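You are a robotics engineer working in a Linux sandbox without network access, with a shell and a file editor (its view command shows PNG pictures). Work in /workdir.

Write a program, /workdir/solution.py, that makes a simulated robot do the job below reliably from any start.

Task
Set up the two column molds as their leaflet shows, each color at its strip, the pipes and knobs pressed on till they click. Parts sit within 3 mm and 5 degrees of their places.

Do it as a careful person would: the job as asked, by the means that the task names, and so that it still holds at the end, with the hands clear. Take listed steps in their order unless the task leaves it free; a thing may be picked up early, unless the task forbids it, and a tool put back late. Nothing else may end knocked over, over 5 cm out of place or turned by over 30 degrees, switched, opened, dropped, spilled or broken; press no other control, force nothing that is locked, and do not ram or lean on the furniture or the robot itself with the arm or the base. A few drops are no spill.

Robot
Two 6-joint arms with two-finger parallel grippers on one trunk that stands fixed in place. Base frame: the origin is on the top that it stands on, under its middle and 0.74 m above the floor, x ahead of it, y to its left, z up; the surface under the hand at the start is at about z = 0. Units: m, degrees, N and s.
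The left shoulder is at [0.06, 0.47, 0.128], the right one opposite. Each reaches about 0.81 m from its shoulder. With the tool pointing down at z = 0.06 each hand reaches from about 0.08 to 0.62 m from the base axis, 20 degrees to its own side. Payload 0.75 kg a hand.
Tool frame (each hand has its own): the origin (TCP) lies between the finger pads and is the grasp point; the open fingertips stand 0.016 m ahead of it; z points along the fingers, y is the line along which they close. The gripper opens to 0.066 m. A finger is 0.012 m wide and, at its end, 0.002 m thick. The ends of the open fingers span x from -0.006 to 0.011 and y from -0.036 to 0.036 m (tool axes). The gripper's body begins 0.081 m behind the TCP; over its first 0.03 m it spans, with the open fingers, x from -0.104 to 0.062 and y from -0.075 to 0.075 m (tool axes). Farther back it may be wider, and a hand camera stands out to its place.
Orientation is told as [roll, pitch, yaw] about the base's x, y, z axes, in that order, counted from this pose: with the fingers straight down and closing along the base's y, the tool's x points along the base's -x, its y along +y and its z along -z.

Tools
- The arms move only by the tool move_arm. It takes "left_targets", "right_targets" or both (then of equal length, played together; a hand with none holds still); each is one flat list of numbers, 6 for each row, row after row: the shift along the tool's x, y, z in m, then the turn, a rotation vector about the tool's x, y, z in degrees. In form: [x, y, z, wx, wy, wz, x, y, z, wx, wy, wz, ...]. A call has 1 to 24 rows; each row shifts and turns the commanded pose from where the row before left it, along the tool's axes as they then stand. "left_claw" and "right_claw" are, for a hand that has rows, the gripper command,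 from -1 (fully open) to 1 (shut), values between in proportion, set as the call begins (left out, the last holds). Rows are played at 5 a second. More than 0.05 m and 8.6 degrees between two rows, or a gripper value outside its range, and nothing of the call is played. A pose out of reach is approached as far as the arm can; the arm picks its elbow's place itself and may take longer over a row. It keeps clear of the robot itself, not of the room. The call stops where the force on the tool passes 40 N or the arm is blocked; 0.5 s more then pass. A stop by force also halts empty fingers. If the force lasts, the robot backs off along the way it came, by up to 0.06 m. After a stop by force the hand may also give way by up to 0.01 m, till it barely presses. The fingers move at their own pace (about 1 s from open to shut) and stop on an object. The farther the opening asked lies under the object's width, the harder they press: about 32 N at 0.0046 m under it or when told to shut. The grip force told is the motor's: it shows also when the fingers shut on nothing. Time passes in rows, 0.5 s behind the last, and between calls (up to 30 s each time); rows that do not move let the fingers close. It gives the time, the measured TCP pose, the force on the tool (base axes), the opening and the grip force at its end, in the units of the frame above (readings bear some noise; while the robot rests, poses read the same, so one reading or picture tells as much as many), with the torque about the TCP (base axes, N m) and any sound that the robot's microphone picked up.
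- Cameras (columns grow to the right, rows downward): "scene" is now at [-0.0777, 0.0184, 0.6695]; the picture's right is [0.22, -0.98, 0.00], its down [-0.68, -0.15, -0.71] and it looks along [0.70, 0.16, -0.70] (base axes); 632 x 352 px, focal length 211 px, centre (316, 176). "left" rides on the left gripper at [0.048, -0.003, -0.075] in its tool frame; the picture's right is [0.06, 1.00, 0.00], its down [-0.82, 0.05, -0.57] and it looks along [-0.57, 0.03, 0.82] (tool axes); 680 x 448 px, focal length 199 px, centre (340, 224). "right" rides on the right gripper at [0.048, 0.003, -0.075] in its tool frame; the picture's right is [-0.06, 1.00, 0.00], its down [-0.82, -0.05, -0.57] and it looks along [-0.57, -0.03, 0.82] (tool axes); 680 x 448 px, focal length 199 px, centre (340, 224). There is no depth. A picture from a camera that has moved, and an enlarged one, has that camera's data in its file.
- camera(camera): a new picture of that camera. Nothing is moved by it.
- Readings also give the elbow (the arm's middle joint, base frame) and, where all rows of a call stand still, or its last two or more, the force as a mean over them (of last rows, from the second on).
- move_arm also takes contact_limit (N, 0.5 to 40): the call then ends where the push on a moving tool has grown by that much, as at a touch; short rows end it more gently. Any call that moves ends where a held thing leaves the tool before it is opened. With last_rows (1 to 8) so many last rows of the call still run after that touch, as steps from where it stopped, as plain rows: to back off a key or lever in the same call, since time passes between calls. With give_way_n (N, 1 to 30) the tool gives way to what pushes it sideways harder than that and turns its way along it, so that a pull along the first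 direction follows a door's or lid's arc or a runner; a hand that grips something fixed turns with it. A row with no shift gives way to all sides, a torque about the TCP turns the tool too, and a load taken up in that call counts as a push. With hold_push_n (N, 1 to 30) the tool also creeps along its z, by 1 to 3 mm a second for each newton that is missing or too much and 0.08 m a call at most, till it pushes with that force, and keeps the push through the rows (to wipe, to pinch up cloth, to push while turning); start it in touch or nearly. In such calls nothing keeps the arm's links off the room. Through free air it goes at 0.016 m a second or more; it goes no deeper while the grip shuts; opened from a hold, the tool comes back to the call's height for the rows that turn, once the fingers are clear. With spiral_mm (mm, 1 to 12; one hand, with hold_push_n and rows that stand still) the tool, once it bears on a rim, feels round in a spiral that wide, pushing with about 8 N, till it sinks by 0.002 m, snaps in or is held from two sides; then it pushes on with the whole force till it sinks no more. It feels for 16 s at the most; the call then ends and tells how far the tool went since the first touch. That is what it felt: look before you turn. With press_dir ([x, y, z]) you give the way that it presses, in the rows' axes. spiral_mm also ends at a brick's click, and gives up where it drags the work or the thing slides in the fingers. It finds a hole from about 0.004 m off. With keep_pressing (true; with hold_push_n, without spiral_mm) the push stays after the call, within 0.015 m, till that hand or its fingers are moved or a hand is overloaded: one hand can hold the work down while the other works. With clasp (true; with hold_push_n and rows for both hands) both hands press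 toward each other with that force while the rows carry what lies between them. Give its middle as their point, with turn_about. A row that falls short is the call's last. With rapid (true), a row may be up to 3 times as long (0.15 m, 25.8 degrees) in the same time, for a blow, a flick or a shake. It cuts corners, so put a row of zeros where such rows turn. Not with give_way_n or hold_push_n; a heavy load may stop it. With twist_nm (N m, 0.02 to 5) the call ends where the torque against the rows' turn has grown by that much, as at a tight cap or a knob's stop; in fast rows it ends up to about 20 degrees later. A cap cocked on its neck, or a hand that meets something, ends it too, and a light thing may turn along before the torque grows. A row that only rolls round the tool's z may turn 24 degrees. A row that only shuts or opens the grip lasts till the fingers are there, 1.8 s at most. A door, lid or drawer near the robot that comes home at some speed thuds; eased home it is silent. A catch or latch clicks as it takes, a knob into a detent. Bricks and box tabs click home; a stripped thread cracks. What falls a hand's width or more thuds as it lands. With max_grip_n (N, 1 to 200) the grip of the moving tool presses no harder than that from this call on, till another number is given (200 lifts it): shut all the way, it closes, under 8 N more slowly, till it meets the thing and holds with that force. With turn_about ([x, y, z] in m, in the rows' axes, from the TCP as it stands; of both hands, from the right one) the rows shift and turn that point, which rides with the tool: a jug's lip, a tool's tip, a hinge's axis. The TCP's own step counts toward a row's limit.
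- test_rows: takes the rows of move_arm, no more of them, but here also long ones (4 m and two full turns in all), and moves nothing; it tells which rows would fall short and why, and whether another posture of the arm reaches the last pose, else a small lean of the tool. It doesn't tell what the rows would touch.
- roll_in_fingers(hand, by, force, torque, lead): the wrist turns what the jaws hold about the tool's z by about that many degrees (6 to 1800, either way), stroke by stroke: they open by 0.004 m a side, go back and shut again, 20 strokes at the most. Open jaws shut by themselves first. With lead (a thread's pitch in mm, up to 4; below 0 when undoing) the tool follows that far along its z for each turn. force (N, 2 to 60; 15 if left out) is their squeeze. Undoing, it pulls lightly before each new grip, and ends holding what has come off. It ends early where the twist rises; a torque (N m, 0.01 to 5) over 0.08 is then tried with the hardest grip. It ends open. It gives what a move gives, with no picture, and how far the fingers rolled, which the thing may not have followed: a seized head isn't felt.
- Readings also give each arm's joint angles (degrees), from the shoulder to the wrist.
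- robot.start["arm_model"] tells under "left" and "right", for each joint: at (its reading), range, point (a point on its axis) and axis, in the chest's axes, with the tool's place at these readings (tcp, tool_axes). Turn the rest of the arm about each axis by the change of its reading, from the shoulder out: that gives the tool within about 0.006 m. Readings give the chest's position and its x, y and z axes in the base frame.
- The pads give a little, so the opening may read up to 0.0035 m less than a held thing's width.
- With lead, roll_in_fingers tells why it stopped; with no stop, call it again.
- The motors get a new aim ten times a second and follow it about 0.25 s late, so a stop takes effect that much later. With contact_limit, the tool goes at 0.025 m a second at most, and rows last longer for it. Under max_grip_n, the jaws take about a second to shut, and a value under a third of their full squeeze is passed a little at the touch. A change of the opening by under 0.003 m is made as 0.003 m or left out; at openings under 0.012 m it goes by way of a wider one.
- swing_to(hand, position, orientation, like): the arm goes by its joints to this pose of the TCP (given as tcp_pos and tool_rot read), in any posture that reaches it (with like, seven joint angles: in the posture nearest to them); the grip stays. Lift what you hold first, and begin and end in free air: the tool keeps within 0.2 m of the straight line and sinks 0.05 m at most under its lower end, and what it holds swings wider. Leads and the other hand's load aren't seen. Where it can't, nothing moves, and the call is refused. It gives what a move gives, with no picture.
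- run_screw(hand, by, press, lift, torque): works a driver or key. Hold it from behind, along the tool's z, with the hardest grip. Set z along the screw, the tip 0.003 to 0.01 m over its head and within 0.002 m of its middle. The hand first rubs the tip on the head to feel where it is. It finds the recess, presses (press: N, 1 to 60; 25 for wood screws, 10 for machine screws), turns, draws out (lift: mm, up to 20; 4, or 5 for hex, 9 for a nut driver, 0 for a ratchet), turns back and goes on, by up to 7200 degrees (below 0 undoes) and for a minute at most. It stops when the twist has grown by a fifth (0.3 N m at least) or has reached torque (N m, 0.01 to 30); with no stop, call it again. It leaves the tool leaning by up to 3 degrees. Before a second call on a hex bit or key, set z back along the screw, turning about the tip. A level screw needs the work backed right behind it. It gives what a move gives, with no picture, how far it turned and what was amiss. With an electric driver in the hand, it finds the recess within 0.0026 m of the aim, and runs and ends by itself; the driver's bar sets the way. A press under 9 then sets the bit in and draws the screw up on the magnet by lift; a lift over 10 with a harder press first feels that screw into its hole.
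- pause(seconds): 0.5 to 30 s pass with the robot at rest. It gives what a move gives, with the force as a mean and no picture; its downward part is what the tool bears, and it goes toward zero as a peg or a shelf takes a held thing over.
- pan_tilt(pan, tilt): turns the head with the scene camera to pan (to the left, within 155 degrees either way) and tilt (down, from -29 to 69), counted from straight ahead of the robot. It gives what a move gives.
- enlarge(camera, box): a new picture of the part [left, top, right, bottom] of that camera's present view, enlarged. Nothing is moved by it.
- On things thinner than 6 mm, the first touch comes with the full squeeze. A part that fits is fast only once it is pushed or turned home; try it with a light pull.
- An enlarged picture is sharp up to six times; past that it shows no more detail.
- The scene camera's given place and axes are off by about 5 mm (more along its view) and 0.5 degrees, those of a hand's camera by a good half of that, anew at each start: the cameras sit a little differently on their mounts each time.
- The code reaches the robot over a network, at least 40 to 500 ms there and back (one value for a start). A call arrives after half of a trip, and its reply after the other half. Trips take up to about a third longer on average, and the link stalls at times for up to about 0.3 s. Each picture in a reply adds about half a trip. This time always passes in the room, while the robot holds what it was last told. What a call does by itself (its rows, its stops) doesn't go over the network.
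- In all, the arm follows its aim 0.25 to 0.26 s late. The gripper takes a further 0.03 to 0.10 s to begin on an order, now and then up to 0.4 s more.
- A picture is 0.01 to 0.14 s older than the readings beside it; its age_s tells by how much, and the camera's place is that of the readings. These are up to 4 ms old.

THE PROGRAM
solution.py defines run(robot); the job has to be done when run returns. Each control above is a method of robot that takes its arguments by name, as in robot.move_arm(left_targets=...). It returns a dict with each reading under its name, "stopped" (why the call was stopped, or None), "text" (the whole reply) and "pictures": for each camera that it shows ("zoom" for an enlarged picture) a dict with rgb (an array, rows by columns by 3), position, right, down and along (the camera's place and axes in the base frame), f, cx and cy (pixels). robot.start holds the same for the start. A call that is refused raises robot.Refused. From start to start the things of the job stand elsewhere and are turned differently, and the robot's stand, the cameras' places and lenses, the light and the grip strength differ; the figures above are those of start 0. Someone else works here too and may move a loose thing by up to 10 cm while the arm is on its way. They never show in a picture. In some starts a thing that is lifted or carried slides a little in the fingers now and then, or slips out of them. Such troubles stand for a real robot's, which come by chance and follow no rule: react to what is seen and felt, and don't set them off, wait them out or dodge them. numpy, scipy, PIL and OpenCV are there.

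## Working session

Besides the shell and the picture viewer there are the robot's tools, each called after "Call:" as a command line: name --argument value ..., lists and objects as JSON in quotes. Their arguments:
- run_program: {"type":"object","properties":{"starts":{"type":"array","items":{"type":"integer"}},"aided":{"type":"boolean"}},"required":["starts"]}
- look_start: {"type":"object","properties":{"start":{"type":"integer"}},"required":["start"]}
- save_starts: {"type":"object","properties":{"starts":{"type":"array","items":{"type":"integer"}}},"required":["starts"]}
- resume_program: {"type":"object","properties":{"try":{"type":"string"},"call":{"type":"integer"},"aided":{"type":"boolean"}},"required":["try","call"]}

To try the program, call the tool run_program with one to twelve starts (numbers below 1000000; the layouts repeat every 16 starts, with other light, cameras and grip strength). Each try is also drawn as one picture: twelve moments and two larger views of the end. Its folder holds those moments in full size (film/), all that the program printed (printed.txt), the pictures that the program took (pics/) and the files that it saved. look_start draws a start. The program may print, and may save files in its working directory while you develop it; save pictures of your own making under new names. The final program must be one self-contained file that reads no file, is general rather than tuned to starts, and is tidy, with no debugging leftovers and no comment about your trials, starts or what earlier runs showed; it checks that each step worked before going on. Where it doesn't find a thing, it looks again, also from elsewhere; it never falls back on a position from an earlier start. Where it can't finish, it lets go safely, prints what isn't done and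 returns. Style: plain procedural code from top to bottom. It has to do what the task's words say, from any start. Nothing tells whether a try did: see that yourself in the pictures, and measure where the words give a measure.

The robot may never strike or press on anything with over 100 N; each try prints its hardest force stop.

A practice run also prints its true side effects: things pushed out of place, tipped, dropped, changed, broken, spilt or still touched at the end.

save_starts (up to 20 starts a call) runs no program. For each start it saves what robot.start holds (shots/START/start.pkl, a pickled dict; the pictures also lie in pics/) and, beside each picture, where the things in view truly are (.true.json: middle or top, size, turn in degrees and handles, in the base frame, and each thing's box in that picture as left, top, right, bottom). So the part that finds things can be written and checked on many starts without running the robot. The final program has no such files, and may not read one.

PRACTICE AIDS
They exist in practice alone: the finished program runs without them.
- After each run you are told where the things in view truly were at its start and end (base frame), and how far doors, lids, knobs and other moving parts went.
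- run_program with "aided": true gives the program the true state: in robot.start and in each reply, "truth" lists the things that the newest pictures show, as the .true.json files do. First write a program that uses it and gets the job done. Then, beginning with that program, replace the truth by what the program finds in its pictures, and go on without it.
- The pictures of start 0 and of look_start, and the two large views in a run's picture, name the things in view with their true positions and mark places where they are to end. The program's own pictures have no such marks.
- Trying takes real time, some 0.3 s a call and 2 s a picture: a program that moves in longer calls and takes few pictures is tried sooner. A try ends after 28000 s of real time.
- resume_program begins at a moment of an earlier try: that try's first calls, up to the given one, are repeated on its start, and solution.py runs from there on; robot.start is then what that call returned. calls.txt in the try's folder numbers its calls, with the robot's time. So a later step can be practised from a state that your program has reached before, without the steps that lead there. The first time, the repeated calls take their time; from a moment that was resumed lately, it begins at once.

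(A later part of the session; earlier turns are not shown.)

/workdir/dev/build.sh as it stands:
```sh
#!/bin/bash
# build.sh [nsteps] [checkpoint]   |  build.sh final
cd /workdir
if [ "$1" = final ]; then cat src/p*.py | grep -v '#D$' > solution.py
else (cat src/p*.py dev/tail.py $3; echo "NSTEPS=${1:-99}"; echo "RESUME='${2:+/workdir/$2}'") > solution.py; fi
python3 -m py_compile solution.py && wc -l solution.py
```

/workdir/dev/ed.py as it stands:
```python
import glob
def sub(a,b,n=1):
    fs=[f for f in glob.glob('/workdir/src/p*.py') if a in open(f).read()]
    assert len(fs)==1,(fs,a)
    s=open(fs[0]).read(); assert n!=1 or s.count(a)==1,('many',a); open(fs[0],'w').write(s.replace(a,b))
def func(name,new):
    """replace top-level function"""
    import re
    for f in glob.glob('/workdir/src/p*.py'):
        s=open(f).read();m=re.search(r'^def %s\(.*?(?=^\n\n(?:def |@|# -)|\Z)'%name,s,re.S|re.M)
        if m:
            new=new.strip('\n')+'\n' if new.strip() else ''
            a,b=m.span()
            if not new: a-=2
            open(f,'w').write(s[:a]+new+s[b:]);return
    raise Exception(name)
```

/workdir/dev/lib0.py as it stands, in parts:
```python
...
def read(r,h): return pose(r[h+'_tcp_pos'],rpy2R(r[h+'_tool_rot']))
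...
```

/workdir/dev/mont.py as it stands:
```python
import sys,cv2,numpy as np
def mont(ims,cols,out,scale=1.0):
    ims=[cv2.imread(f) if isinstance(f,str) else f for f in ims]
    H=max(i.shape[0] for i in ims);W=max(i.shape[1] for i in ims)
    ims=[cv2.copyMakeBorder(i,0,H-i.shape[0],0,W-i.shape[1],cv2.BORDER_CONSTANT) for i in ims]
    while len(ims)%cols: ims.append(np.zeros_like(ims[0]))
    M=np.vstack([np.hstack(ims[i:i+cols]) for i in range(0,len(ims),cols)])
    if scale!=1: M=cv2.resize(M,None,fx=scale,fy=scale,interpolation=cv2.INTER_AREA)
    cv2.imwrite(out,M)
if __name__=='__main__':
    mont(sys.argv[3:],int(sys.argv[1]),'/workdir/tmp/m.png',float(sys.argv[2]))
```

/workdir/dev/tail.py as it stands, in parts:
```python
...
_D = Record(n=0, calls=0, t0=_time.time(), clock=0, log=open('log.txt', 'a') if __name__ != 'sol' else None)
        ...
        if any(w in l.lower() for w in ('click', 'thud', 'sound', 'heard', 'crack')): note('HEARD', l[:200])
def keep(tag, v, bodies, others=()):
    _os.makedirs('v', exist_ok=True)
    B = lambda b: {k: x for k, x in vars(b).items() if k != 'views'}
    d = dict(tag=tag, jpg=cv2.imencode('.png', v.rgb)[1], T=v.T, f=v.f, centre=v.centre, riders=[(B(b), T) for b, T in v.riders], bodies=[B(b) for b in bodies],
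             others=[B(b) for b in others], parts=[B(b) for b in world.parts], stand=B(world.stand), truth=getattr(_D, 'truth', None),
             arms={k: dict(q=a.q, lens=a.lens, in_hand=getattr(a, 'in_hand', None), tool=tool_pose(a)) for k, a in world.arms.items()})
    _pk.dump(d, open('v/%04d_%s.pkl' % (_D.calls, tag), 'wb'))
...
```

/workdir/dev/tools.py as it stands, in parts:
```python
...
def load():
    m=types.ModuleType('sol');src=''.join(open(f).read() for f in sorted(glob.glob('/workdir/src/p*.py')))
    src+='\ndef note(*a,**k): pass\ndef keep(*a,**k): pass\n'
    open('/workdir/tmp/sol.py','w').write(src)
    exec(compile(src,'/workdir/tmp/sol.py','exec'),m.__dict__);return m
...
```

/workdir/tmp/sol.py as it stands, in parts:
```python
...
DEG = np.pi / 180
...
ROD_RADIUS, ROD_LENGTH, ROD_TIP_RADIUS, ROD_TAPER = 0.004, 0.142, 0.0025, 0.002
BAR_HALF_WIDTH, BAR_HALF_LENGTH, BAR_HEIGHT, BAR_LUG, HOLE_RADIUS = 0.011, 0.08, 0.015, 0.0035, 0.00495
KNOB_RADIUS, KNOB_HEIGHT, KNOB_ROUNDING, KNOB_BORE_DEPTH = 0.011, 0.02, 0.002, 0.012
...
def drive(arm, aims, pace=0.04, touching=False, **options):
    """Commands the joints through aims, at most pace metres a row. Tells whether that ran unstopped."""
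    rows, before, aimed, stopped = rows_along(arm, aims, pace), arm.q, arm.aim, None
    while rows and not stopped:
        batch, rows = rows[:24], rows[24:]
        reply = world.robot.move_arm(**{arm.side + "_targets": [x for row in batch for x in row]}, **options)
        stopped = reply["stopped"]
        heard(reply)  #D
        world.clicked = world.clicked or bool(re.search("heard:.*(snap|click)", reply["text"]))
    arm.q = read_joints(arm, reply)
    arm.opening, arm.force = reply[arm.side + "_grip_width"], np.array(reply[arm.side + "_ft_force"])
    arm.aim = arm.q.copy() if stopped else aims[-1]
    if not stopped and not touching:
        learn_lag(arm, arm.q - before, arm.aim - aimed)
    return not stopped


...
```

```bash
cd /workdir && ls runs/017_start5 runs/017_start5/film | head -60; cat dev/tools.py; python3 - <<'E'
import pickle,glob
f=sorted(glob.glob('runs/017_start5/v/*.pkl'))[-1]
d=pickle.load(open(f,'rb'))
for t in d['truth']: print(t)
E
tail -70 runs/017_start5/log.txt; du -sh runs; df -h . | tail -1
```

```text
runs/017_start5:
calls.txt
cp_bar_None.pkl
cp_in_barNone.pkl
cp_in_knobblue.pkl
cp_in_knobpink.pkl
cp_knob_blue.pkl
cp_knob_pink.pkl
film
film.png
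log.txt
pics
printed.txt
solution.py
v

runs/017_start5/film:
00_309s.png
01_326s.png
02_363s.png
03_384s.png
04_405s.png
05_409s.png
06_446s.png
07_471s.png
08_497s.png
09_497s.png
10_539s.png
11_539s.png
import sys,pickle,glob,cv2,numpy as np,types
sys.path.insert(0,'/workdir/dev')
from mont import mont
np.set_printoptions(precision=3,suppress=True,linewidth=200)
def load():
    m=types.ModuleType('sol');src=''.join(open(f).read() for f in sorted(glob.glob('/workdir/src/p*.py')))
    src+='\ndef note(*a,**k): pass\ndef keep(*a,**k): pass\n'
    open('/workdir/tmp/sol.py','w').write(src)
    exec(compile(src,'/workdir/tmp/sol.py','exec'),m.__dict__);return m
def draw(s,v,bodies,others=(),k=1,crop=False,mask=False):
    im=cv2.resize(np.ascontiguousarray(v.rgb[:,:,::-1]),None,fx=k,fy=k,interpolation=cv2.INTER_CUBIC)
    U=[]
    for b in bodies:
        L,uv,n=s.visible_edges(v,b,[*bodies,*others]);U.append(uv)
        for u in uv: cv2.circle(im,tuple(map(int,((u*k-0.5)*16))),9,(0,255,0),-1,cv2.LINE_AA,4)
    if crop and len(np.vstack(U)):
        U=np.vstack(U)*k;a=np.maximum(U.min(0)-20,0).astype(int);b=(U.max(0)+20).astype(int);im=im[a[1]:b[1],a[0]:b[0]]
    return im
def shape_fit(s,groups,free,names,sigmas=(3,2,1.5,1,1,1,1)):
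    """groups: list of (view,bodies,others)"""
    slot={id(f.thing):6*i for i,f in enumerate(free)};N0=6*len(free);N=N0+len(names)
    for sigma in sigmas:
        A=np.zeros((N,N));y=np.zeros(N);A[range(N0,N),range(N0,N)]=[1/(0.1 if 'ENING' in n else 0.002)**2 for n in names];rs=[]
        for f in free:
            k=slot[id(f.thing)];A[k:k+6,k:k+6]+=f.weight;y[k:k+6]-=f.weight@s.twist_between(f.start,f.thing.T)
        for v,bodies,others in groups:
            cam=getattr(v,'cam',v);v.T=cam.T
            for b in bodies:
                L,uv,n=s.visible_edges(v,b,[*bodies,*others])
                if len(L)<5: continue
                r,w=s.nearest_edges(v,uv,n,sigma);P=s.carry(b.T,L);Q=s.carry(s.inverse(v.T),P)
                g=np.c_[n,-(n*Q[:,:2]).sum(1)/Q[:,2]]*(v.f/Q[:,2:])@v.T[:3,:3].T;J=np.zeros((len(P),N))
                for f,sg in((b,1),(cam,-1)):
                    if id(f) in slot: J[:,slot[id(f)]:slot[id(f)]+6]=sg*np.c_[np.cross(P-f.T[:3,3],g),g]
                e=s.carry(s.inverse(b.T),v.T[:3,3]);st=4*np.linalg.norm(e)/v.f
                E0=s.outline(b,e,st)[:,:3];idx=np.abs(E0[None]-L[:,None]).sum(2).argmin(1)
                for j,nm in enumerate(names):
                    s.__dict__[nm]+=1e-8;E1=s.outline(b,e,st)[:,:3];s.__dict__[nm]-=1e-8
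                    if len(E1)==len(E0): J[:,N0+j]=(((E1-E0)[idx]/1e-8)@b.T[:3,:3].T*g).sum(1)
                W=w/(1+(r/(sigma*0.6))**2);A+=J.T@(J*W[:,None]);y+=J.T@(W*r);rs.append(np.abs(r[w>.3]))
        d=np.linalg.solve(A,y)
        for f in free: f.thing.T=s.nudged(f.thing.T,d[slot[id(f.thing)]:slot[id(f.thing)]+6])
        for j,nm in enumerate(names): s.__dict__[nm]+=d[N0+j]
    print('med',np.median(np.concatenate(rs)).round(3),{k:round(float(s.__dict__[k])*1000,2) for k in names})
{'name': 'pipe end cup', 'centre': [0.366, 0.054, 0.024], 'size': [0.056, 0.056, 0.024], 'yaw': -158.0, 'tilt': 0, 'foot_top_z': [0.012, 0.036]}
{'name': 'pink flower screen', 'centre': [0.365, 0.145, 0.089], 'size': [0.042, 0.042, 0.142], 'yaw': 0.0, 'tilt': 0, 'foot_top_z': [0.018, 0.16]}
{'name': 'pipe end cup', 'centre': [0.366, 0.146, 0.024], 'size': [0.056, 0.056, 0.024], 'yaw': 111.0, 'tilt': 0, 'foot_top_z': [0.012, 0.036]}
{'name': 'blue star screen', 'centre': [0.367, 0.054, 0.089], 'size': [0.042, 0.042, 0.142], 'yaw': -174.0, 'tilt': 0, 'foot_top_z': [0.018, 0.16]}
{'name': 'wooden guide bar', 'centre': [0.367, 0.099, 0.121], 'size': [0.16, 0.022, 0.015], 'yaw': 91.0, 'tilt': 0, 'foot_top_z': [0.113, 0.128]}
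{'name': 'clear mold pipe', 'centre': [0.366, 0.146, 0.068], 'size': [0.05, 0.05, 0.1], 'yaw': 43.0, 'tilt': 0, 'foot_top_z': [0.018, 0.118]}
{'name': 'pink pull knob', 'centre': [0.365, 0.145, 0.158], 'size': [0.022, 0.022, 0.02], 'yaw': 104.0, 'tilt': 0, 'foot_top_z': [0.148, 0.168]}
{'name': 'clear mold pipe', 'centre': [0.366, 0.054, 0.068], 'size': [0.05, 0.05, 0.1], 'yaw': -146.0, 'tilt': 0, 'foot_top_z': [0.018, 0.118]}
{'name': 'blue pull knob', 'centre': [0.367, 0.054, 0.158], 'size': [0.022, 0.022, 0.02], 'yaw': 139.0, 'tilt': 0, 'foot_top_z': [0.148, 0.168]}
{'name': 'embosser bed', 'centre': [0.365, -0.39, 0.022], 'size': [0.164, 0.076, 0.045], 'yaw': -90.0, 'tilt': 0, 'foot_top_z': [0.0, 0.045]}
{'name': 'clamp frame', 'centre': [0.47, -0.39, 0.005], 'size': [0.156, 0.057, 0.01], 'yaw': -90.0, 'tilt': 0, 'foot_top_z': [0.0, 0.01]}
{'name': 'red clamp nut', 'centre': [0.27, -0.43, 0.007], 'size': [0.026, 0.026, 0.014], 'yaw': 0.0, 'tilt': 0, 'foot_top_z': [0.0, 0.014]}
{'name': 'embosser leaflet', 'centre': [0.629, -0.39, 0.133], 'size': [0.42, 0.193, 0.265], 'yaw': -90.0, 'tilt': 0, 'foot_top_z': [0.0, 0.265]}
{'name': 'red clamp nut', 'centre': [0.27, -0.35, 0.007], 'size': [0.026, 0.026, 0.014], 'yaw': 0.0, 'tilt': 0, 'foot_top_z': [0.0, 0.014]}
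{'name': 'letter o block', 'centre': [0.375, -0.255, 0.014], 'size': [0.013, 0.021, 0.028], 'yaw': -87.0, 'tilt': 0, 'foot_top_z': [0.0, 0.028]}
{'name': 'letter p block', 'centre': [0.305, -0.255, 0.014], 'size': [0.013, 0.021, 0.028], 'yaw': -85.0, 'tilt': 0, 'foot_top_z': [0.0, 0.028]}
342 ==== STEP (knob blue) clock 442.50 real 100
346 follow [0.000 -0.000 0.000 0.000 0.000 -0.000] 0.97
346 plan knob blue left 0.00 0.026 True
350 look knob [0.0 -0.1 -5.0] [0.09 -0.65 -0.85] 0.98 0.98 62
352 look knob [0.003 -0.049 -0.013] [0.3 -0.6 -1.0] 1.00 1.00 58
352   steer [-1.2 -0.1 0.0] [1.3 -2.8] 6.30
353   steer [-0.554 0.002 0.027] [0.094 0.199] 2.39
355 look knob [0.016 -0.035 0.054] [0.021 0.012 0.152] 1.00 1.00 57
355   steer [-0.64 -0.02 0.13] [0.9 -1.4] 5.00
356   steer [0.057 0.158 0.134] [0.31 0.81] 2.11
357 gripped 0.021 [0.156 0.319 -0.133] [1.3 0.4 2.1]
359 in hand knob [-0.0 -1.8 -0.0] [0.20 -0.09 -0.74] (1.05 1.00) 48 0.021
362 sight [-0.129 -0.026 0.084] [-0.7 1.4 -0.1] ((stand 112 0.89) (pipe 63 0.89) (pipe 83 0.88) (cup 46 0.78) (cup 43 0.79))
362 in hand knob [-0.103 -0.403 -0.014] [0.053 -0.026 -0.284] (1.05 1.00) 48 0.021
362 rod blue [1.2 0.2 0.0] 66 0.82
363 ==== STEP (in knobblue) clock 470.50 real 122
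364 sight [0.015 -0.257 0.003] [-0.64 -0.13 -0.01] ((stand 121 0.88) (pipe 53 0.81) (pipe 80 0.88) (cup 47 0.74) (cup 37 0.676))
364 in hand knob [0.178 0.316 0.021] [0.046 -0.003 0.184] (1.03 0.98) 48 0.021
364 rod blue [1.2 0.3 -0.0] 28 1.00
364   steer [-0.62 -0.69 0.19] [1.1 0.2] -0.425
365   steer [-0.383 -0.334 0.043] [0.179 0.305] 5.22
366 entry knob 0 -3.12 [0.5 1.0] [-2.4 1.9 -0.4]
368 sight [-0.031 -0.115 -0.034] [-0.486 0.111 0.170] ((stand 121 0.94) (pipe 60 0.77) (pipe 86 0.78) (cup 48 0.73) (cup 37 0.676))
368 in hand knob [-0.027 0.237 -0.002] [-0.055 0.023 0.063] (1.05 1.00) 48 0.021
368 rod blue [1.2 0.3 -0.0] 34 0.94
368   steer [-0.85 -0.34 -0.06] [0.068 0.073] 11.92
369   steer [-0.67 -0.22 -0.06] [-0.328 0.502] 11.11
370   steer [-1.1 -0.6 -0.1] [1.1 -1.2] 8.54
371   steer [-0.9 -0.6 -0.1] [0.494 -0.587] 5.83
372 entry knob 1 3.14 [0.396 0.076] [1.0 -1.4 1.9]
373 lowered 1.03 [-4.9 7.4 -3.3]
374   press 5 [0.450 0.321 0.070] [0.179 0.382 -0.236] [3.9 -6.6 13.8] False
375   press 10 [0.083 0.056 0.037] [-0.45 0.83 -0.22] [3.6 -3.5 17.5] False
376   press 15 [0.152 0.062 0.037] [-0.5 1.1 -0.5] [0.6 -0.1 20.3] False
377 HEARD heard: snap
377   press 20 [0.238 0.248 -0.037] [-1.1 0.7 -2.9] [2.7 -2.8 25.9] True
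381 sight [0.033 0.062 0.020] [0.387 -0.261 -0.009] ((stand 165 0.93) (knob 59 0.88))
381 placed knob blue [0.3 0.3 -1.5] 0.171 0.88
381 ==== STEP (knob pink) clock 491.40 real 149
386 follow [0.000 -0.000 0.000 0.000 0.000 0.000] 0.97
386 plan knob pink left 0.00 0.301 True
390 look knob [-0.0 -0.0 3.9] [0.502 -0.449 -0.281] 0.94 0.94 62
392 look knob [-0.012 -0.008 0.334] [-1.0 -0.1 -1.2] 1.00 1.00 58
392   steer [-0.85 -0.35 0.36] [0.575 -0.150] 6.82
393   steer [-0.68 -0.31 0.08] [0.246 -0.109] 1.68
395 look knob [-0.020 -0.017 -0.005] [0.359 0.108 0.179] 1.00 1.00 58
395   steer [-0.76 -0.17 0.07] [0.029 -0.505] 6.10
396   steer [-0.384 0.041 -0.196] [-0.063 0.273] 0.284
397 gripped 0.021 [-0.276 -0.227 0.196] [0.003 -0.226 0.294]
399 in hand knob [-0.3 -1.2 -0.0] [-0.3 -0.0 -1.1] (0.99 0.94) 52 0.021
402 sight [-0.031 -0.150 -0.152] [-0.7 1.0 0.3] ((stand 111 0.85) (pipe 57 0.89) (pipe 33 0.88) (cup 37 0.89) (cup 40 0.97))
402 in hand knob [-0.1 -1.2 -0.0] [0.111 0.027 -0.514] (1.03 0.96) 57 0.021
402 rod pink [0.5 -1.6 0.0] 63 0.98
403 ==== STEP (in knobpink) clock 522.20 real 172
404 sight [-0.057 -0.181 0.085] [-1.1 0.3 -0.4] ((stand 105 0.91) (pipe 61 0.92) (pipe 16 0.81) (cup 36 0.83) (cup 48 0.94))
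404 in hand knob [0.095 0.406 0.012] [0.033 -0.005 0.060] (0.99 0.93) 54 0.021
404 rod pink [-0.1 -1.2 0.0] 33 1.00
404   steer [-0.7 -1.1 0.2] [1.0 1.4] 7.49
405   steer [-0.6 -0.9 -0.1] [0.9 1.4] 6.27
406   steer [-0.49 -0.79 -0.19] [0.079 0.489] 5.12
407 entry knob 0 3.63 [0.090 -0.005] [0.7 -0.7 1.7]
408 lowered 1.09 [-2.1 2.4 2.1]
409   press 5 [0.361 0.462 0.183] [0.69 0.47 0.13] [3.4 -3.9 12.4] False
410   press 10 [0.233 0.261 0.152] [0.372 0.450 -0.182] [1.4 -1.4 17.0] False
411 HEARD heard: snap
411   press 15 [0.195 0.192 -0.031] [-0.3 0.6 -1.4] [2.2 -2.8 22.3] True
415 sight [-0.055 0.084 0.067] [0.555 0.295 -0.236] ((stand 183 0.97) (knob 62 1.00))
415 placed knob pink [-0.1 -0.7 -1.1] 0.196 1.00
419 follow [-0.000 -0.000 0.000 0.000 0.000 0.000] 0.97
419 END clock 538.80 real 191
1.2G	runs
/dev/vda        252G  3.1G   79G   4% /
```

```bash
cd /workdir && cat > tmp/e.py <<'E'
import sys; sys.path.insert(0,'/workdir/dev')
from ed import *
sub('''    arm.aim = arm.q.copy() if stopped else aims[-1]
''','''    trace(arm, before, aimed, aims[-1], touching, stopped)  #D
    arm.aim = arm.q.copy() if stopped else aims[-1]
''')
sub("0.011, 0.08, 0.015, 0.0035, 0.00495","0.011, 0.08, 0.015, 0.004, 0.00495")
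E
python3 tmp/e.py
python3 - <<'E'
p='/workdir/dev/tail.py'
s=open(p).read()
s=s.replace("def keep(tag", '''def trace(arm, before, aimed, aim, touching, stopped):
    import json, sys
    with open('drive.jsonl', 'a') as f:
        f.write(json.dumps(dict(call=_D.calls, by=sys._getframe(2).f_code.co_name, side=arm.side, touching=bool(touching), stopped=bool(stopped), opening=arm.opening,
            held=arm.held and arm.held.kind, force=list(arm.force), clock=_D.clock,
            **{k: [round(float(x), 3) for x in v / DEG] for k, v in dict(before=before, aimed=aimed, aim=aim, q=arm.q, sag=arm.sag, play=arm.play).items()})) + '\\n')
def keep(tag''')
open(p,'w').write(s)
E
dev/build.sh
```

```text
1615 solution.py
```

Call:
run_program --starts '[0,1,2,3,7,8]' --aided true

```text
start 0: the program ran to its end; ended at 100 s after 59 calls; force stops 0; side effects: column foot1 is still touched; picture: runs/018_start0/film.png
truly, at the start (base frame, m): pipe end cup middle [0.311, 0.25, 0.012], turned 103.0 degrees; pink flower screen middle [0.512, 0.382, 0.071], turned 28.0 degrees; pipe end cup middle [0.229, -0.046, 0.012], turned 151.0 degrees; blue star screen middle [0.243, 0.098, 0.071], turned -139.0 degrees; wooden guide bar middle [0.479, 0.126, 0.008], turned -76.0 degrees; clear mold pipe middle [0.415, 0.265, 0.025], turned -173.0 degrees; pink pull knob middle [0.198, 0.163, 0.01], turned -142.0 degrees; clear mold pipe middle [0.4, -0.091, 0.025], turned -161.0 degrees; blue pull knob middle [0.28, 0.035, 0.01], turned -100.0 degrees; column mold stand middle [0.365, 0.1, 0.011], turned -90.0 degrees; letter n block middle [0.305, -0.2, 0.014], turned -94.0 degrees; heart block middle [0.375, -0.2, 0.014], turned -93.0 degrees; letter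 p block middle [0.305, -0.255, 0.014], turned -85.0 degrees; letter o block middle [0.375, -0.255, 0.014], turned -87.0 degrees; column mold leaflet middle [0.629, 0.1, 0.133], turned -90.0 degrees; red clamp nut middle [0.27, -0.35, 0.007], turned 0.0 degrees
truly, at the end (base frame, m): pipe end cup middle [0.311, 0.25, 0.012], turned 103.0 degrees; pink flower screen middle [0.512, 0.382, 0.071], turned 28.0 degrees; pipe end cup middle [0.227, -0.044, 0.063], turned 150.0 degrees; blue star screen middle [0.243, 0.098, 0.071], turned -139.0 degrees; wooden guide bar middle [0.479, 0.126, 0.008], turned -76.0 degrees; clear mold pipe middle [0.415, 0.265, 0.025], turned -173.0 degrees; pink pull knob middle [0.198, 0.163, 0.01], turned -142.0 degrees; clear mold pipe middle [0.4, -0.091, 0.025], turned -161.0 degrees; blue pull knob middle [0.28, 0.035, 0.01], turned -100.0 degrees; letter n block middle [0.305, -0.2, 0.014], turned -94.0 degrees; column mold stand middle [0.365, 0.1, 0.011], turned -90.0 degrees; heart block middle [0.375, -0.2, 0.014], turned -93.0 degrees; letter p block middle [0.305, -0.255, 0.014], turned -85.0 degrees; letter o block middle [0.375, -0.255, 0.014], turned -87.0 degrees; red clamp nut middle [0.27, -0.35, 0.007], turned 0.0 degrees; embosser bed middle [0.365, -0.39, 0.022], turned -90.0 degrees
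EXC Trouble("it can't be set down as it is held")

start 1: the program ran to its end; ended at 538 s after 367 calls; force stops 0; side effects: none; picture: runs/018_start1/film.png
truly, at the start (base frame, m): pipe end cup middle [0.479, 0.298, 0.012], turned -164.0 degrees; pink flower screen middle [0.375, 0.285, 0.071], turned 75.0 degrees; pipe end cup middle [0.144, -0.029, 0.012], turned 69.0 degrees; blue star screen middle [0.245, -0.068, 0.071], turned -174.0 degrees; wooden guide bar middle [0.413, 0.232, 0.008], turned 179.0 degrees; clear mold pipe middle [0.476, 0.158, 0.025], turned 135.0 degrees; pink pull knob middle [0.264, 0.114, 0.01], turned 93.0 degrees; clear mold pipe middle [0.366, -0.117, 0.025], turned -59.0 degrees; blue pull knob middle [0.269, 0.173, 0.01], turned 60.0 degrees; embosser bed middle [0.365, -0.39, 0.022], turned -90.0 degrees; clamp frame middle [0.47, -0.39, 0.005], turned -90.0 degrees; red clamp nut middle [0.27, -0.43, 0.007], turned 0.0 degrees; red clamp nut middle [0.27, -0.35, 0.007], turned 0.0 degrees; embosser leaflet middle [0.629, -0.39, 0.133], turned -90.0 degrees; letter o block middle [0.375, -0.255, 0.014], turned -87.0 degrees; letter p block middle [0.305, -0.255, 0.014], turned -85.0 degrees
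truly, at the end (base frame, m): pipe end cup middle [0.365, 0.146, 0.024], turned 125.0 degrees; pink flower screen middle [0.366, 0.146, 0.089], turned 62.0 degrees; pipe end cup middle [0.365, 0.054, 0.024], turned 69.0 degrees; blue star screen middle [0.364, 0.054, 0.089], turned -163.0 degrees; wooden guide bar middle [0.365, 0.1, 0.121], turned -91.0 degrees; clear mold pipe middle [0.365, 0.054, 0.068], turned 29.0 degrees; pink pull knob middle [0.366, 0.146, 0.158], turned -154.0 degrees; clear mold pipe middle [0.365, 0.146, 0.068], turned 170.0 degrees; blue pull knob middle [0.364, 0.054, 0.158], turned -133.0 degrees; embosser bed middle [0.365, -0.39, 0.022], turned -90.0 degrees; red clamp nut middle [0.27, -0.43, 0.007], turned 0.0 degrees; clamp frame middle [0.47, -0.39, 0.005], turned -90.0 degrees; embosser leaflet middle [0.629, -0.39, 0.133], turned -90.0 degrees; red clamp nut middle [0.27, -0.35, 0.007], turned 0.0 degrees; letter o block middle [0.375, -0.255, 0.014], turned -87.0 degrees; letter p block middle [0.305, -0.255, 0.014], turned -85.0 degrees

start 2: the program ran to its end; ended at 87 s after 50 calls; force stops 0; side effects: none; picture: runs/018_start2/film.png
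truly, at the start (base frame, m): pipe end cup middle [0.166, 0.183, 0.012], turned -35.0 degrees; pink flower screen middle [0.366, 0.272, 0.071], turned 143.0 degrees; pipe end cup middle [0.329, -0.047, 0.012], turned -17.0 degrees; blue star screen middle [0.168, -0.016, 0.071], turned -137.0 degrees; wooden guide bar middle [0.481, 0.136, 0.008], turned -101.0 degrees; clear mold pipe middle [0.484, 0.372, 0.025], turned 89.0 degrees; pink pull knob middle [0.219, 0.266, 0.01], turned -23.0 degrees; clear mold pipe middle [0.436, -0.089, 0.025], turned 19.0 degrees; blue pull knob middle [0.243, 0.031, 0.01], turned -36.0 degrees; column mold stand middle [0.365, 0.1, 0.011], turned -90.0 degrees; heart block middle [0.375, -0.2, 0.014], turned -93.0 degrees; letter n block middle [0.305, -0.2, 0.014], turned -94.0 degrees; letter o block middle [0.375, -0.255, 0.014], turned -87.0 degrees; letter p block middle [0.305, -0.255, 0.014], turned -85.0 degrees; column mold leaflet middle [0.621, 0.103, 0.133], turned -90.0 degrees; red clamp nut middle [0.27, -0.35, 0.007], turned 0.0 degrees
truly, at the end (base frame, m): pipe end cup middle [0.166, 0.183, 0.012], turned -35.0 degrees; pink flower screen middle [0.366, 0.272, 0.071], turned 143.0 degrees; pipe end cup middle [0.329, -0.047, 0.012], turned -17.0 degrees; blue star screen middle [0.168, -0.016, 0.071], turned -137.0 degrees; wooden guide bar middle [0.481, 0.136, 0.008], turned -101.0 degrees; clear mold pipe middle [0.484, 0.372, 0.025], turned 89.0 degrees; pink pull knob middle [0.219, 0.266, 0.01], turned -23.0 degrees; clear mold pipe middle [0.436, -0.089, 0.025], turned 19.0 degrees; blue pull knob middle [0.243, 0.031, 0.01], turned -36.0 degrees; embosser bed middle [0.365, -0.39, 0.022],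 turned -90.0 degrees; clamp frame middle [0.47, -0.39, 0.005], turned -90.0 degrees; red clamp nut middle [0.27, -0.43, 0.007], turned 0.0 degrees; embosser leaflet middle [0.629, -0.39, 0.133], turned -90.0 degrees; red clamp nut middle [0.27, -0.35, 0.007], turned 0.0 degrees; letter o block middle [0.375, -0.255, 0.014], turned -87.0 degrees; letter p block middle [0.305, -0.255, 0.014], turned -85.0 degrees
EXC Trouble('the arm was stopped on its way')

start 3: the program ran to its end; ended at 105 s after 57 calls; force stops 0; side effects: column foot1 is still touched; picture: runs/018_start3/film.png
truly, at the start (base frame, m): pipe end cup middle [0.263, 0.26, 0.012], turned 31.0 degrees; pink flower screen middle [0.157, 0.079, 0.071], turned 159.0 degrees; pipe end cup middle [0.316, -0.134, 0.012], turned -166.0 degrees; blue star screen middle [0.472, 0.059, 0.071], turned -143.0 degrees; wooden guide bar middle [0.336, 0.376, 0.008], turned 23.0 degrees; clear mold pipe middle [0.476, 0.278, 0.05], turned -89.0 degrees; pink pull knob middle [0.27, 0.165, 0.01], turned -66.0 degrees; clear mold pipe middle [0.427, -0.105, 0.025], turned 128.0 degrees; blue pull knob middle [0.193, -0.03, 0.01], turned -110.0 degrees; column mold stand middle [0.365, 0.1, 0.011], turned -90.0 degrees; letter n block middle [0.305, -0.2, 0.014], turned -94.0 degrees; heart block middle [0.375, -0.2, 0.014], turned -93.0 degrees; letter p block middle [0.305, -0.255, 0.014], turned -85.0 degrees; letter o block middle [0.375, -0.255, 0.014], turned -87.0 degrees; column mold leaflet middle [0.62, 0.085, 0.133], turned -91.0 degrees; red clamp nut middle [0.27, -0.35, 0.007], turned 0.0 degrees
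truly, at the end (base frame, m): pipe end cup middle [0.263, 0.26, 0.012], turned 31.0 degrees; pink flower screen middle [0.157, 0.079, 0.071], turned 159.0 degrees; pipe end cup middle [0.314, -0.136, 0.067], turned -166.0 degrees; blue star screen middle [0.472, 0.059, 0.071], turned -143.0 degrees; wooden guide bar middle [0.336, 0.376, 0.008], turned 23.0 degrees; clear mold pipe middle [0.476, 0.278, 0.05], turned -89.0 degrees; pink pull knob middle [0.27, 0.165, 0.01], turned -66.0 degrees; clear mold pipe middle [0.427, -0.105, 0.025], turned 128.0 degrees; blue pull knob middle [0.193, -0.03, 0.01], turned -110.0 degrees; letter n block middle [0.305, -0.2, 0.014], turned -94.0 degrees; heart block middle [0.375, -0.2, 0.014], turned -93.0 degrees; letter p block middle [0.305, -0.255, 0.014], turned -85.0 degrees; letter o block middle [0.375, -0.255, 0.014], turned -87.0 degrees; red clamp nut middle [0.27, -0.35, 0.007], turned 0.0 degrees; column mold stand middle [0.365, 0.1, 0.011], turned -90.0 degrees; embosser bed middle [0.365, -0.39, 0.022], turned -90.0 degrees
EXC Trouble("it can't be set down as it is held")

start 7: the program ran to its end; ended at 659 s after 466 calls; force stops 0; side effects: none; picture: runs/018_start7/film.png
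truly, at the start (base frame, m): pipe end cup middle [0.269, 0.26, 0.012], turned 95.0 degrees; pink flower screen middle [0.359, 0.281, 0.071], turned -129.0 degrees; pipe end cup middle [0.251, -0.058, 0.012], turned 6.0 degrees; blue star screen middle [0.405, -0.144, 0.071], turned 113.0 degrees; wooden guide bar middle [0.197, 0.097, 0.008], turned 104.0 degrees; clear mold pipe middle [0.472, 0.367, 0.025], turned -180.0 degrees; pink pull knob middle [0.123, 0.154, 0.01], turned -94.0 degrees; clear mold pipe middle [0.456, -0.034, 0.025], turned 35.0 degrees; blue pull knob middle [0.26, 0.099, 0.01], turned -67.0 degrees; column mold stand middle [0.365, 0.1, 0.011], turned -90.0 degrees; letter n block middle [0.305, -0.2, 0.014], turned -94.0 degrees; heart block middle [0.375, -0.2, 0.014], turned -93.0 degrees; letter p block middle [0.305, -0.255, 0.014], turned -85.0 degrees; letter o block middle [0.375, -0.255, 0.014], turned -87.0 degrees; column mold leaflet middle [0.629, 0.1, 0.133], turned -90.0 degrees; red clamp nut middle [0.27, -0.35, 0.007], turned 0.0 degrees
truly, at the end (base frame, m): pipe end cup middle [0.365, 0.147, 0.024], turned 80.0 degrees; pink flower screen middle [0.364, 0.147, 0.089], turned -145.0 degrees; pipe end cup middle [0.365, 0.055, 0.024], turned 20.0 degrees; blue star screen middle [0.364, 0.055, 0.089], turned 132.0 degrees; wooden guide bar middle [0.365, 0.1, 0.121], turned 90.0 degrees; clear mold pipe middle [0.365, 0.147, 0.068], turned 41.0 degrees; pink pull knob middle [0.364, 0.147, 0.158], turned -60.0 degrees; clear mold pipe middle [0.365, 0.055, 0.068], turned -144.0 degrees; blue pull knob middle [0.364, 0.055, 0.158], turned -64.0 degrees; embosser bed middle [0.365, -0.39, 0.022], turned -90.0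 degrees; red clamp nut middle [0.27, -0.43, 0.007], turned 0.0 degrees; clamp frame middle [0.47, -0.39, 0.005], turned -90.0 degrees; embosser leaflet middle [0.629, -0.39, 0.133], turned -90.0 degrees; red clamp nut middle [0.27, -0.35, 0.007], turned 0.0 degrees; letter o block middle [0.375, -0.255, 0.014], turned -87.0 degrees; letter p block middle [0.305, -0.255, 0.014], turned -85.0 degrees

start 8: the program ran to its end; ended at 124 s after 84 calls; force stops 0; side effects: column foot1 is still touched; picture: runs/018_start8/film.png
truly, at the start (base frame, m): pipe end cup middle [0.176, 0.191, 0.012], turned 40.0 degrees; pink flower screen middle [0.363, 0.452, 0.071], turned -8.0 degrees; pipe end cup middle [0.315, 0.039, 0.012], turned 76.0 degrees; blue star screen middle [0.441, -0.07, 0.071], turned 156.0 degrees; wooden guide bar middle [0.234, 0.375, 0.008], turned -8.0 degrees; clear mold pipe middle [0.472, 0.312, 0.025], turned 75.0 degrees; pink pull knob middle [0.209, 0.298, 0.01], turned 170.0 degrees; clear mold pipe middle [0.434, 0.05, 0.025], turned -178.0 degrees; blue pull knob middle [0.202, 0.064, 0.01], turned -165.0 degrees; embosser bed middle [0.365, -0.29, 0.022], turned -90.0 degrees; red clamp nut middle [0.27, -0.33, 0.007], turned 0.0 degrees; clamp frame middle [0.47, -0.29, 0.005], turned -90.0 degrees; embosser leaflet middle [0.629, -0.29, 0.133], turned -90.0 degrees; red clamp nut middle [0.27, -0.25, 0.007], turned 0.0 degrees; letter o block middle [0.375, -0.155, 0.014], turned -87.0 degrees; letter p block middle [0.305, -0.155, 0.014], turned -85.0 degrees
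truly, at the end (base frame, m): pipe end cup middle [0.176, 0.191, 0.012], turned 40.0 degrees; pink flower screen middle [0.363, 0.452, 0.071], turned -8.0 degrees; pipe end cup middle [0.315, 0.04, 0.066], turned 76.0 degrees; blue star screen middle [0.441, -0.07, 0.071], turned 156.0 degrees; wooden guide bar middle [0.234, 0.375, 0.008], turned -8.0 degrees; clear mold pipe middle [0.472, 0.312, 0.025], turned 75.0 degrees; pink pull knob middle [0.209, 0.298, 0.01], turned 170.0 degrees; clear mold pipe middle [0.434, 0.05, 0.025], turned -178.0 degrees; blue pull knob middle [0.202, 0.064, 0.01], turned -165.0 degrees; letter n block middle [0.305, -0.1, 0.014], turned -94.0 degrees; heart block middle [0.375, -0.1, 0.014], turned -93.0 degrees; column mold stand middle [0.365, 0.2, 0.011], turned -90.0 degrees; letter p block middle [0.305, -0.155, 0.014], turned -85.0 degrees; letter o block middle [0.375, -0.155, 0.014], turned -87.0 degrees; red clamp nut middle [0.27, -0.25, 0.007], turned 0.0 degrees; embosser bed middle [0.365, -0.29, 0.022], turned -90.0 degrees
EXC Trouble("it can't be set down as it is held")
```

```bash
cd /workdir && for s in 0 2 3 8; do echo "--- $s"; grep -v -e ' search ' runs/018_start$s/log.txt | cut -c1-200 | tail -32; done
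```

```text
--- 0
41 sight [-0.116 0.001 -0.079] [-0.131 -0.165 -0.593] ((stand 620 0.99))
41 calibrated left 4 [-1.8 -0.2 0.3 3.7 0.7 -0.7 -0.1 -0.2 0.0] [2.9 0.4 -0.6] [-0.224 -0.172 0.037] [0.520 -0.228 0.115] 0.451
43 sight [0.072 0.019 -0.028] [0.64 -0.63 -0.00] ((stand 536 0.99))
43 calibrated left 5 [-1.9 -0.2 0.3 3.7 0.7 -0.8 -0.2 -0.2 0.0] [2.7 0.1 -0.4] [-0.241 -0.182 0.039] [0.549 -0.232 0.126] 0.438
46 sight [0.095 -0.366 0.027] [-1.1 -0.4 -1.4] ((stand 584 0.99))
46 calibrated left 6 [-1.9 -0.1 0.3 3.7 0.8 -0.7 -0.2 -0.3 0.0] [2.4 0.2 -1.1] [-0.252 -0.278 0.044] [0.9 -0.3 0.1] 0.509
49 look cup [-0.083 -0.085 -0.060] [-0.005 -0.110 0.185] 0.98 0.98 257
51 look cup [-0.028 -0.040 -0.019] [0.161 -0.036 0.440] 0.91 0.97 243
51   steer [-1.1 -0.1 0.1] [-1.6 -0.0] 8.09
52   steer [-0.549 0.103 0.039] [-1.7 1.4] 4.76
53   steer [-0.73 0.08 0.03] [0.0 1.1] 2.28
55 look cup [-0.044 -0.005 -0.202] [-0.084 -0.211 -0.031] 0.77 0.98 226
55   steer [-0.504 -0.272 -0.240] [1.5 -0.1] 5.62
56   steer [-0.227 -0.162 -0.267] [1.0 0.2] -0.032
57 gripped 0.055 [-0.095 -0.266 0.267] [-0.2 1.0 -0.0]
59 in hand cup [-0.043 -0.323 -0.002] [-0.9 0.1 -2.4] (0.655 0.96) 227 0.055
59 EXC Traceback (most recent call last):
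  File "solution.py", line 1610, in run
    try: _run(robot)
         ~~~~^^^^^^^
  File "solution.py", line 1550, in run
    do_step(kind, colour)
    ~~~~~~~^^^^^^^^^^^^^^
  File "solution.py", line 1527, in do_step
    return install(plan.arm, kind, colour)
  File "solution.py", line 1463, in install
    turn = stage(arm, final, entry[2, 3] - final[2, 3] + seat.staging, seat.slant)
  File "solution.py", line 1380, in stage
    raise Trouble("it can't be set down as it is held")
<run_path>.Trouble: it can't be set down as it is held

59 END clock 99.20 real 77
--- 2
34 calibrated left 2 [0.0 -0.4 0.8 -1.9 0.3 2.5 -0.1 -0.1 -0.0] [-0.5 -2.2 -0.8] [-0.083 0.288 0.006] [0.043 -0.273 0.084] 0.384
36 sight [0.089 -0.217 0.177] [-1.3 0.9 -0.4] ((stand 158 0.92))
37 sight [0.077 0.083 -0.015] [0.73 -0.27 -0.32] ((stand 634 0.92))
37 calibrated left 3 [0.1 -0.3 0.7 -1.8 0.4 2.6 -0.0 -0.2 -0.0] [-0.4 -1.5 -1.2] [-0.184 0.244 -0.022] [0.188 -0.108 0.203] 0.381
40 sight [0.124 0.084 0.088] [0.65 0.46 0.31] ((stand 600 0.94))
40 calibrated left 4 [0.1 -0.4 0.8 -1.8 0.4 2.6 -0.0 -0.2 -0.0] [-0.1 -1.7 -0.9] [-0.165 0.221 -0.014] [0.252 -0.159 0.272] 0.387
43 sight [-0.054 -0.323 0.043] [-0.5 -0.2 -1.1] ((stand 556 0.99))
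43 calibrated left 5 [0.1 -0.4 0.8 -1.8 0.4 2.6 0.1 -0.2 -0.0] [-0.1 -1.5 -1.1] [-0.137 0.175 -0.014] [0.378 -0.176 0.328] 0.449
46 sight [0.105 0.075 0.079] [0.209 -0.241 -0.231] ((stand 638 0.98))
46 calibrated left 6 [0.1 -0.4 0.8 -1.8 0.4 2.7 0.1 -0.2 -0.0] [-0.1 -1.4 -0.9] [-0.111 0.162 -0.017] [0.378 -0.156 0.366] 0.435
49 TROUBLE the arm was stopped on its way
50 EXC Traceback (most recent call last):
  File "solution.py", line 1610, in run
    try: _run(robot)
         ~~~~^^^^^^^
  File "solution.py", line 1550, in run
    do_step(kind, colour)
    ~~~~~~~^^^^^^^^^^^^^^
  File "solution.py", line 1508, in do_step
    survey(choices)
    ~~~~~~^^^^^^^^^
  File "solution.py", line 1084, in survey
    park(arm)
    ~~~~^^^^^
  File "solution.py", line 1115, in park
    travel(arm, PARKED)
    ~~~~~~^^^^^^^^^^^^^
  File "solution.py", line 893, in travel
    raise Trouble("the arm was stopped on its way")
<run_path>.Trouble: the arm was stopped on its way

50 END clock 86.70 real 62
--- 3
40 sight [-0.030 -0.171 0.030] [-1.2 0.5 -0.1] ((stand 419 0.97))
40 calibrated right 4 [0.8 0.2 0.0 -3.7 -0.9 1.7 -0.1 -0.2 0.0] [3.5 3.7 -0.0] [-0.173 -0.067 0.032] [0.66 0.01 -0.07] 0.459
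42 sight [0.163 0.002 -0.010] [0.100 0.160 0.278] ((stand 566 0.98))
42 calibrated right 5 [0.8 0.2 -0.0 -3.7 -0.9 1.6 -0.1 -0.2 0.0] [3.1 3.7 -0.1] [-0.136 -0.051 0.035] [0.66 -0.01 -0.00] 0.445
44 sight [0.053 -0.013 -0.010] [-0.580 0.087 -0.243] ((stand 584 0.98))
44 calibrated right 6 [0.8 0.2 0.0 -3.7 -0.9 1.6 -0.1 -0.2 0.0] [2.9 4.0 -0.3] [-0.139 -0.055 0.026] [0.72 0.04 0.03] 0.431
47 look cup [0.085 -0.016 0.344] [-0.50 0.21 0.71] 0.98 0.98 263
49 look cup [0.032 -0.018 0.180] [0.178 -0.092 -0.106] 0.98 0.98 246
49   steer [0.63 -0.28 0.32] [0.557 -0.479] 7.20
50   steer [0.177 -0.306 0.138] [0.4 -1.8] 2.39
51   steer [0.321 -0.106 -0.017] [-0.1 -1.2] 2.13
53 look cup [0.071 -0.030 -0.478] [-0.016 0.040 0.273] 0.99 0.99 230
53   steer [0.89 -0.42 -0.70] [0.78 0.16] 5.25
54   steer [0.432 -0.413 -0.142] [0.5 -1.1] 0.441
55 gripped 0.055 [0.142 -0.524 0.124] [0.6 -1.1 0.4]
57 in hand cup [-0.077 -0.331 0.037] [-0.68 0.15 -0.64] (1.02 0.97) 226 0.055
57 EXC Traceback (most recent call last):
  File "solution.py", line 1610, in run
    try: _run(robot)
         ~~~~^^^^^^^
  File "solution.py", line 1550, in run
    do_step(kind, colour)
    ~~~~~~~^^^^^^^^^^^^^^
  File "solution.py", line 1527, in do_step
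    return install(plan.arm, kind, colour)
  File "solution.py", line 1463, in install
    turn = stage(arm, final, entry[2, 3] - final[2, 3] + seat.staging, seat.slant)
  File "solution.py", line 1380, in stage
    raise Trouble("it can't be set down as it is held")
<run_path>.Trouble: it can't be set down as it is held

57 END clock 104.50 real 78
--- 8
63 look cup [-0.034 -0.038 -0.070] [-0.017 -0.234 -0.098] 0.77 0.95 248
63   steer [-1.0 -0.2 -0.3] [-2.7 -2.6] 7.21
64   steer [-0.72 -0.07 -0.24] [0.514 -0.505] 2.23
66 look cup [-0.021 0.023 -0.206] [-0.285 -0.090 -0.326] 0.313 0.94 233
66 TROUBLE it was no longer where it had been seen
71 follow [-0.000 0.000 -0.000 -0.000 0.000 -0.000] 1.00
72 plan cup blue left 0.00 1.81 True
75 look cup [-0.071 -0.084 -0.377] [0.06 0.29 0.81] 0.97 0.97 264
77 look cup [-0.037 -0.043 -0.042] [-0.061 0.021 -0.023] 0.73 0.98 250
77   steer [-1.0 -0.2 -0.0] [-2.2 -3.2] 5.77
78   steer [-0.70 -0.19 -0.12] [0.9 0.7] 1.24
80 look cup [0.021 0.006 0.123] [-0.047 0.027 -0.043] 0.371 0.94 235
80   steer [-0.71 -0.20 0.22] [-0.5 -1.6] 6.70
81   steer [-0.501 -0.096 0.103] [1.0 -1.0] -0.99
82 gripped 0.055 [0.155 -0.598 -0.105] [-1.9 0.3 -1.0]
84 in hand cup [0.024 0.067 0.001] [0.419 0.051 -0.078] (1.03 0.98) 231 0.055
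84 EXC Traceback (most recent call last):
  File "solution.py", line 1610, in run
    try: _run(robot)
         ~~~~^^^^^^^
  File "solution.py", line 1550, in run
    do_step(kind, colour)
    ~~~~~~~^^^^^^^^^^^^^^
  File "solution.py", line 1527, in do_step
    return install(plan.arm, kind, colour)
  File "solution.py", line 1463, in install
    turn = stage(arm, final, entry[2, 3] - final[2, 3] + seat.staging, seat.slant)
  File "solution.py", line 1380, in stage
    raise Trouble("it can't be set down as it is held")
<run_path>.Trouble: it can't be set down as it is held

84 END clock 123.30 real 102
```

```bash
cd /workdir && tail -4 runs/018_start2/drive.jsonl; tail -5 runs/018_start2/calls.txt | cut -c1-600; cat runs/018_start2/log.txt | head -30 | cut -c1-150
```

```text
{"call": 45, "by": "travel", "side": "left", "touching": false, "stopped": false, "opening": 0.066, "held": null, "force": [0.3, 0.6, -2.9], "clock": 73.2, "before": [52.092, -5.543, 112.709, -12.422, 56.397, 62.204], "aimed": [51.74, -6.245, 112.366, -12.12, 55.948, 61.926], "aim": [46.984, -10.978, 99.301, 5.707, 69.416, -144.919], "q": [47.276, -10.451, 99.938, 5.208, 69.22, -144.579], "sag": [-0.133, -0.29, 0.061, 0.247, -0.308, -0.424], "play": [0.281, 0.342, 0.486, 0.08, 0.18, 0.18]}
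{"call": 47, "by": "set_grip", "side": "left", "touching": true, "stopped": false, "opening": 0.066, "held": null, "force": [0.5, -0.9, -3.0], "clock": 74.2, "before": [47.276, -10.451, 99.938, 5.208, 69.22, -144.579], "aimed": [46.984, -10.978, 99.301, 5.707, 69.416, -144.919], "aim": [46.984, -10.978, 99.301, 5.707, 69.416, -144.919], "q": [47.275, -10.464, 99.899, 5.209, 69.242, -144.578], "sag": [-0.035, -0.248, -0.108, 0.385, -0.049, -0.212], "play": [0.281, 0.299, 0.486, 0.08, 0.18, 0.18]}
{"call": 49, "by": "travel", "side": "left", "touching": false, "stopped": false, "opening": 0.066, "held": null, "force": [3.0, -5.6, 0.5], "clock": 81.9, "before": [47.275, -10.464, 99.899, 5.209, 69.242, -144.578], "aimed": [46.984, -10.978, 99.301, 5.707, 69.416, -144.919], "aim": [62.176, 57.214, 23.068, 2.323, 98.534, 104.355], "q": [62.0, 59.953, 19.002, 2.035, 100.613, 104.29], "sag": [-0.035, -0.248, -0.108, 0.385, -0.049, -0.212], "play": [0.281, 0.299, 0.486, 0.08, 0.18, 0.18]}
{"call": 50, "by": "travel", "side": "left", "touching": false, "stopped": false, "opening": 0.066, "held": null, "force": [3.8, 0.4, 3.2], "clock": 86.7, "before": [62.0, 59.953, 19.002, 2.035, 100.613, 104.29], "aimed": [62.176, 57.214, 23.068, 2.323, 98.534, 104.355], "aim": [-0.371, -16.564, 89.107, 0.292, 88.004, -0.314], "q": [-0.59, -16.127, 89.103, 0.88, 87.931, -0.206], "sag": [-0.09, -1.364, 3.621, 0.372, -1.816, -0.134], "play": [0.281, 0.2, 0.486, 0.08, 0.18, 0.18]}
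46 73.2 s enlarge
47 74.2 s move_arm
48 79.6 s move_arm
49 81.9 s move_arm
50 86.7 s move_arm
0 lens right [-0.9 0.3 1.3 1.4 0.5 0.4] 1.00
1 lens left [-0.1 0.4 -0.2 2.4 -0.7 1.4] 1.00
7 search stand None [0.361 0.101 0.012] 0.358 1.00 1.00 198.08
8 stand [0.364 0.102 0.000] 1.00 [0.005 -0.001 0.001 0.000 0.002 0.003] {'pink': np.float64(0.046), 'blue': np.float64(-0.046)}
9 search screen pink [0.364 0.275 0.071] 0.086 0.99 0.99 49.16
10 search screen blue [0.231 -0.024 0.013] 97.00 0.424 0.430 0.622
11 search screen blue [0.168 -0.015 0.071] 0.140 0.99 0.99 59.82
12 search knob pink [0.217 0.267 0.010] 0.005 1.00 1.00 20.18
12 search knob pink [0.216 0.266 0.010] 180.00 0.71 0.71 5.43
12 search knob pink [0.218 0.267 0.011] 90.00 0.547 0.547 2.60
13 search knob blue [0.243 0.032 0.010] 0.005 1.00 1.00 21.07
13 search knob blue [0.241 0.032 0.010] 179.99 0.79 0.79 7.05
13 search knob blue [0.244 0.032 0.011] 90.00 0.518 0.539 2.13
14 search bar tan [0.481 0.139 0.007] 0.019 0.89 0.89 92.01
14 search bar tan [0.484 0.140 0.008] 179.95 0.89 0.89 30.62
14 search bar tan [0.492 0.138 0.011] 89.98 0.443 0.443 3.24
15 search pipe grey [0.482 0.376 0.024] 90.01 0.82 0.82 57.65
16 search pipe grey [0.437 -0.086 0.025] 89.98 0.633 0.633 41.89
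17 search cup grey [0.164 0.184 0.012] 0.056 0.94 0.94 88.80
17 search cup grey [0.164 0.184 0.012] 179.94 0.95 0.95 24.62
18 search cup grey [0.330 -0.046 0.012] 0.055 0.92 0.92 79.87
18 search cup grey [0.330 -0.046 0.012] 179.96 0.90 0.90 20.57
18 ==== STEP (cup blue) clock 6.10 real 17
21 follow [-0.000 0.000 -0.000 0.000 0.000 0.000] 1.00
21 plan cup blue left 0.00 2.75 True
29 play [0.281 0.421 0.486 0.080 0.180 0.180] [-0.4 0.0 -0.2 1.3 -0.4 -1.1]
30 sight [-0.4 0.1 1.3] [2.1 4.0 -3.3] ((stand 180 0.89))
31 sight [0.19 -0.67 -0.01] [-2.8 -1.1 0.3] ((stand 620 0.99))
31 calibrated left 1 [-1.1 -0.1 0.5 -1.2 -0.6 1.1 0.0 -0.0 0.0] [-6.0 -2.3 -1.7] [-0.002 0.092 -0.014] [-0.055 -0.008 0.026] 0.252
33 sight [0.2 1.3 -1.3] [-3.2 -1.6 1.3] ((stand 168 0.92))
```

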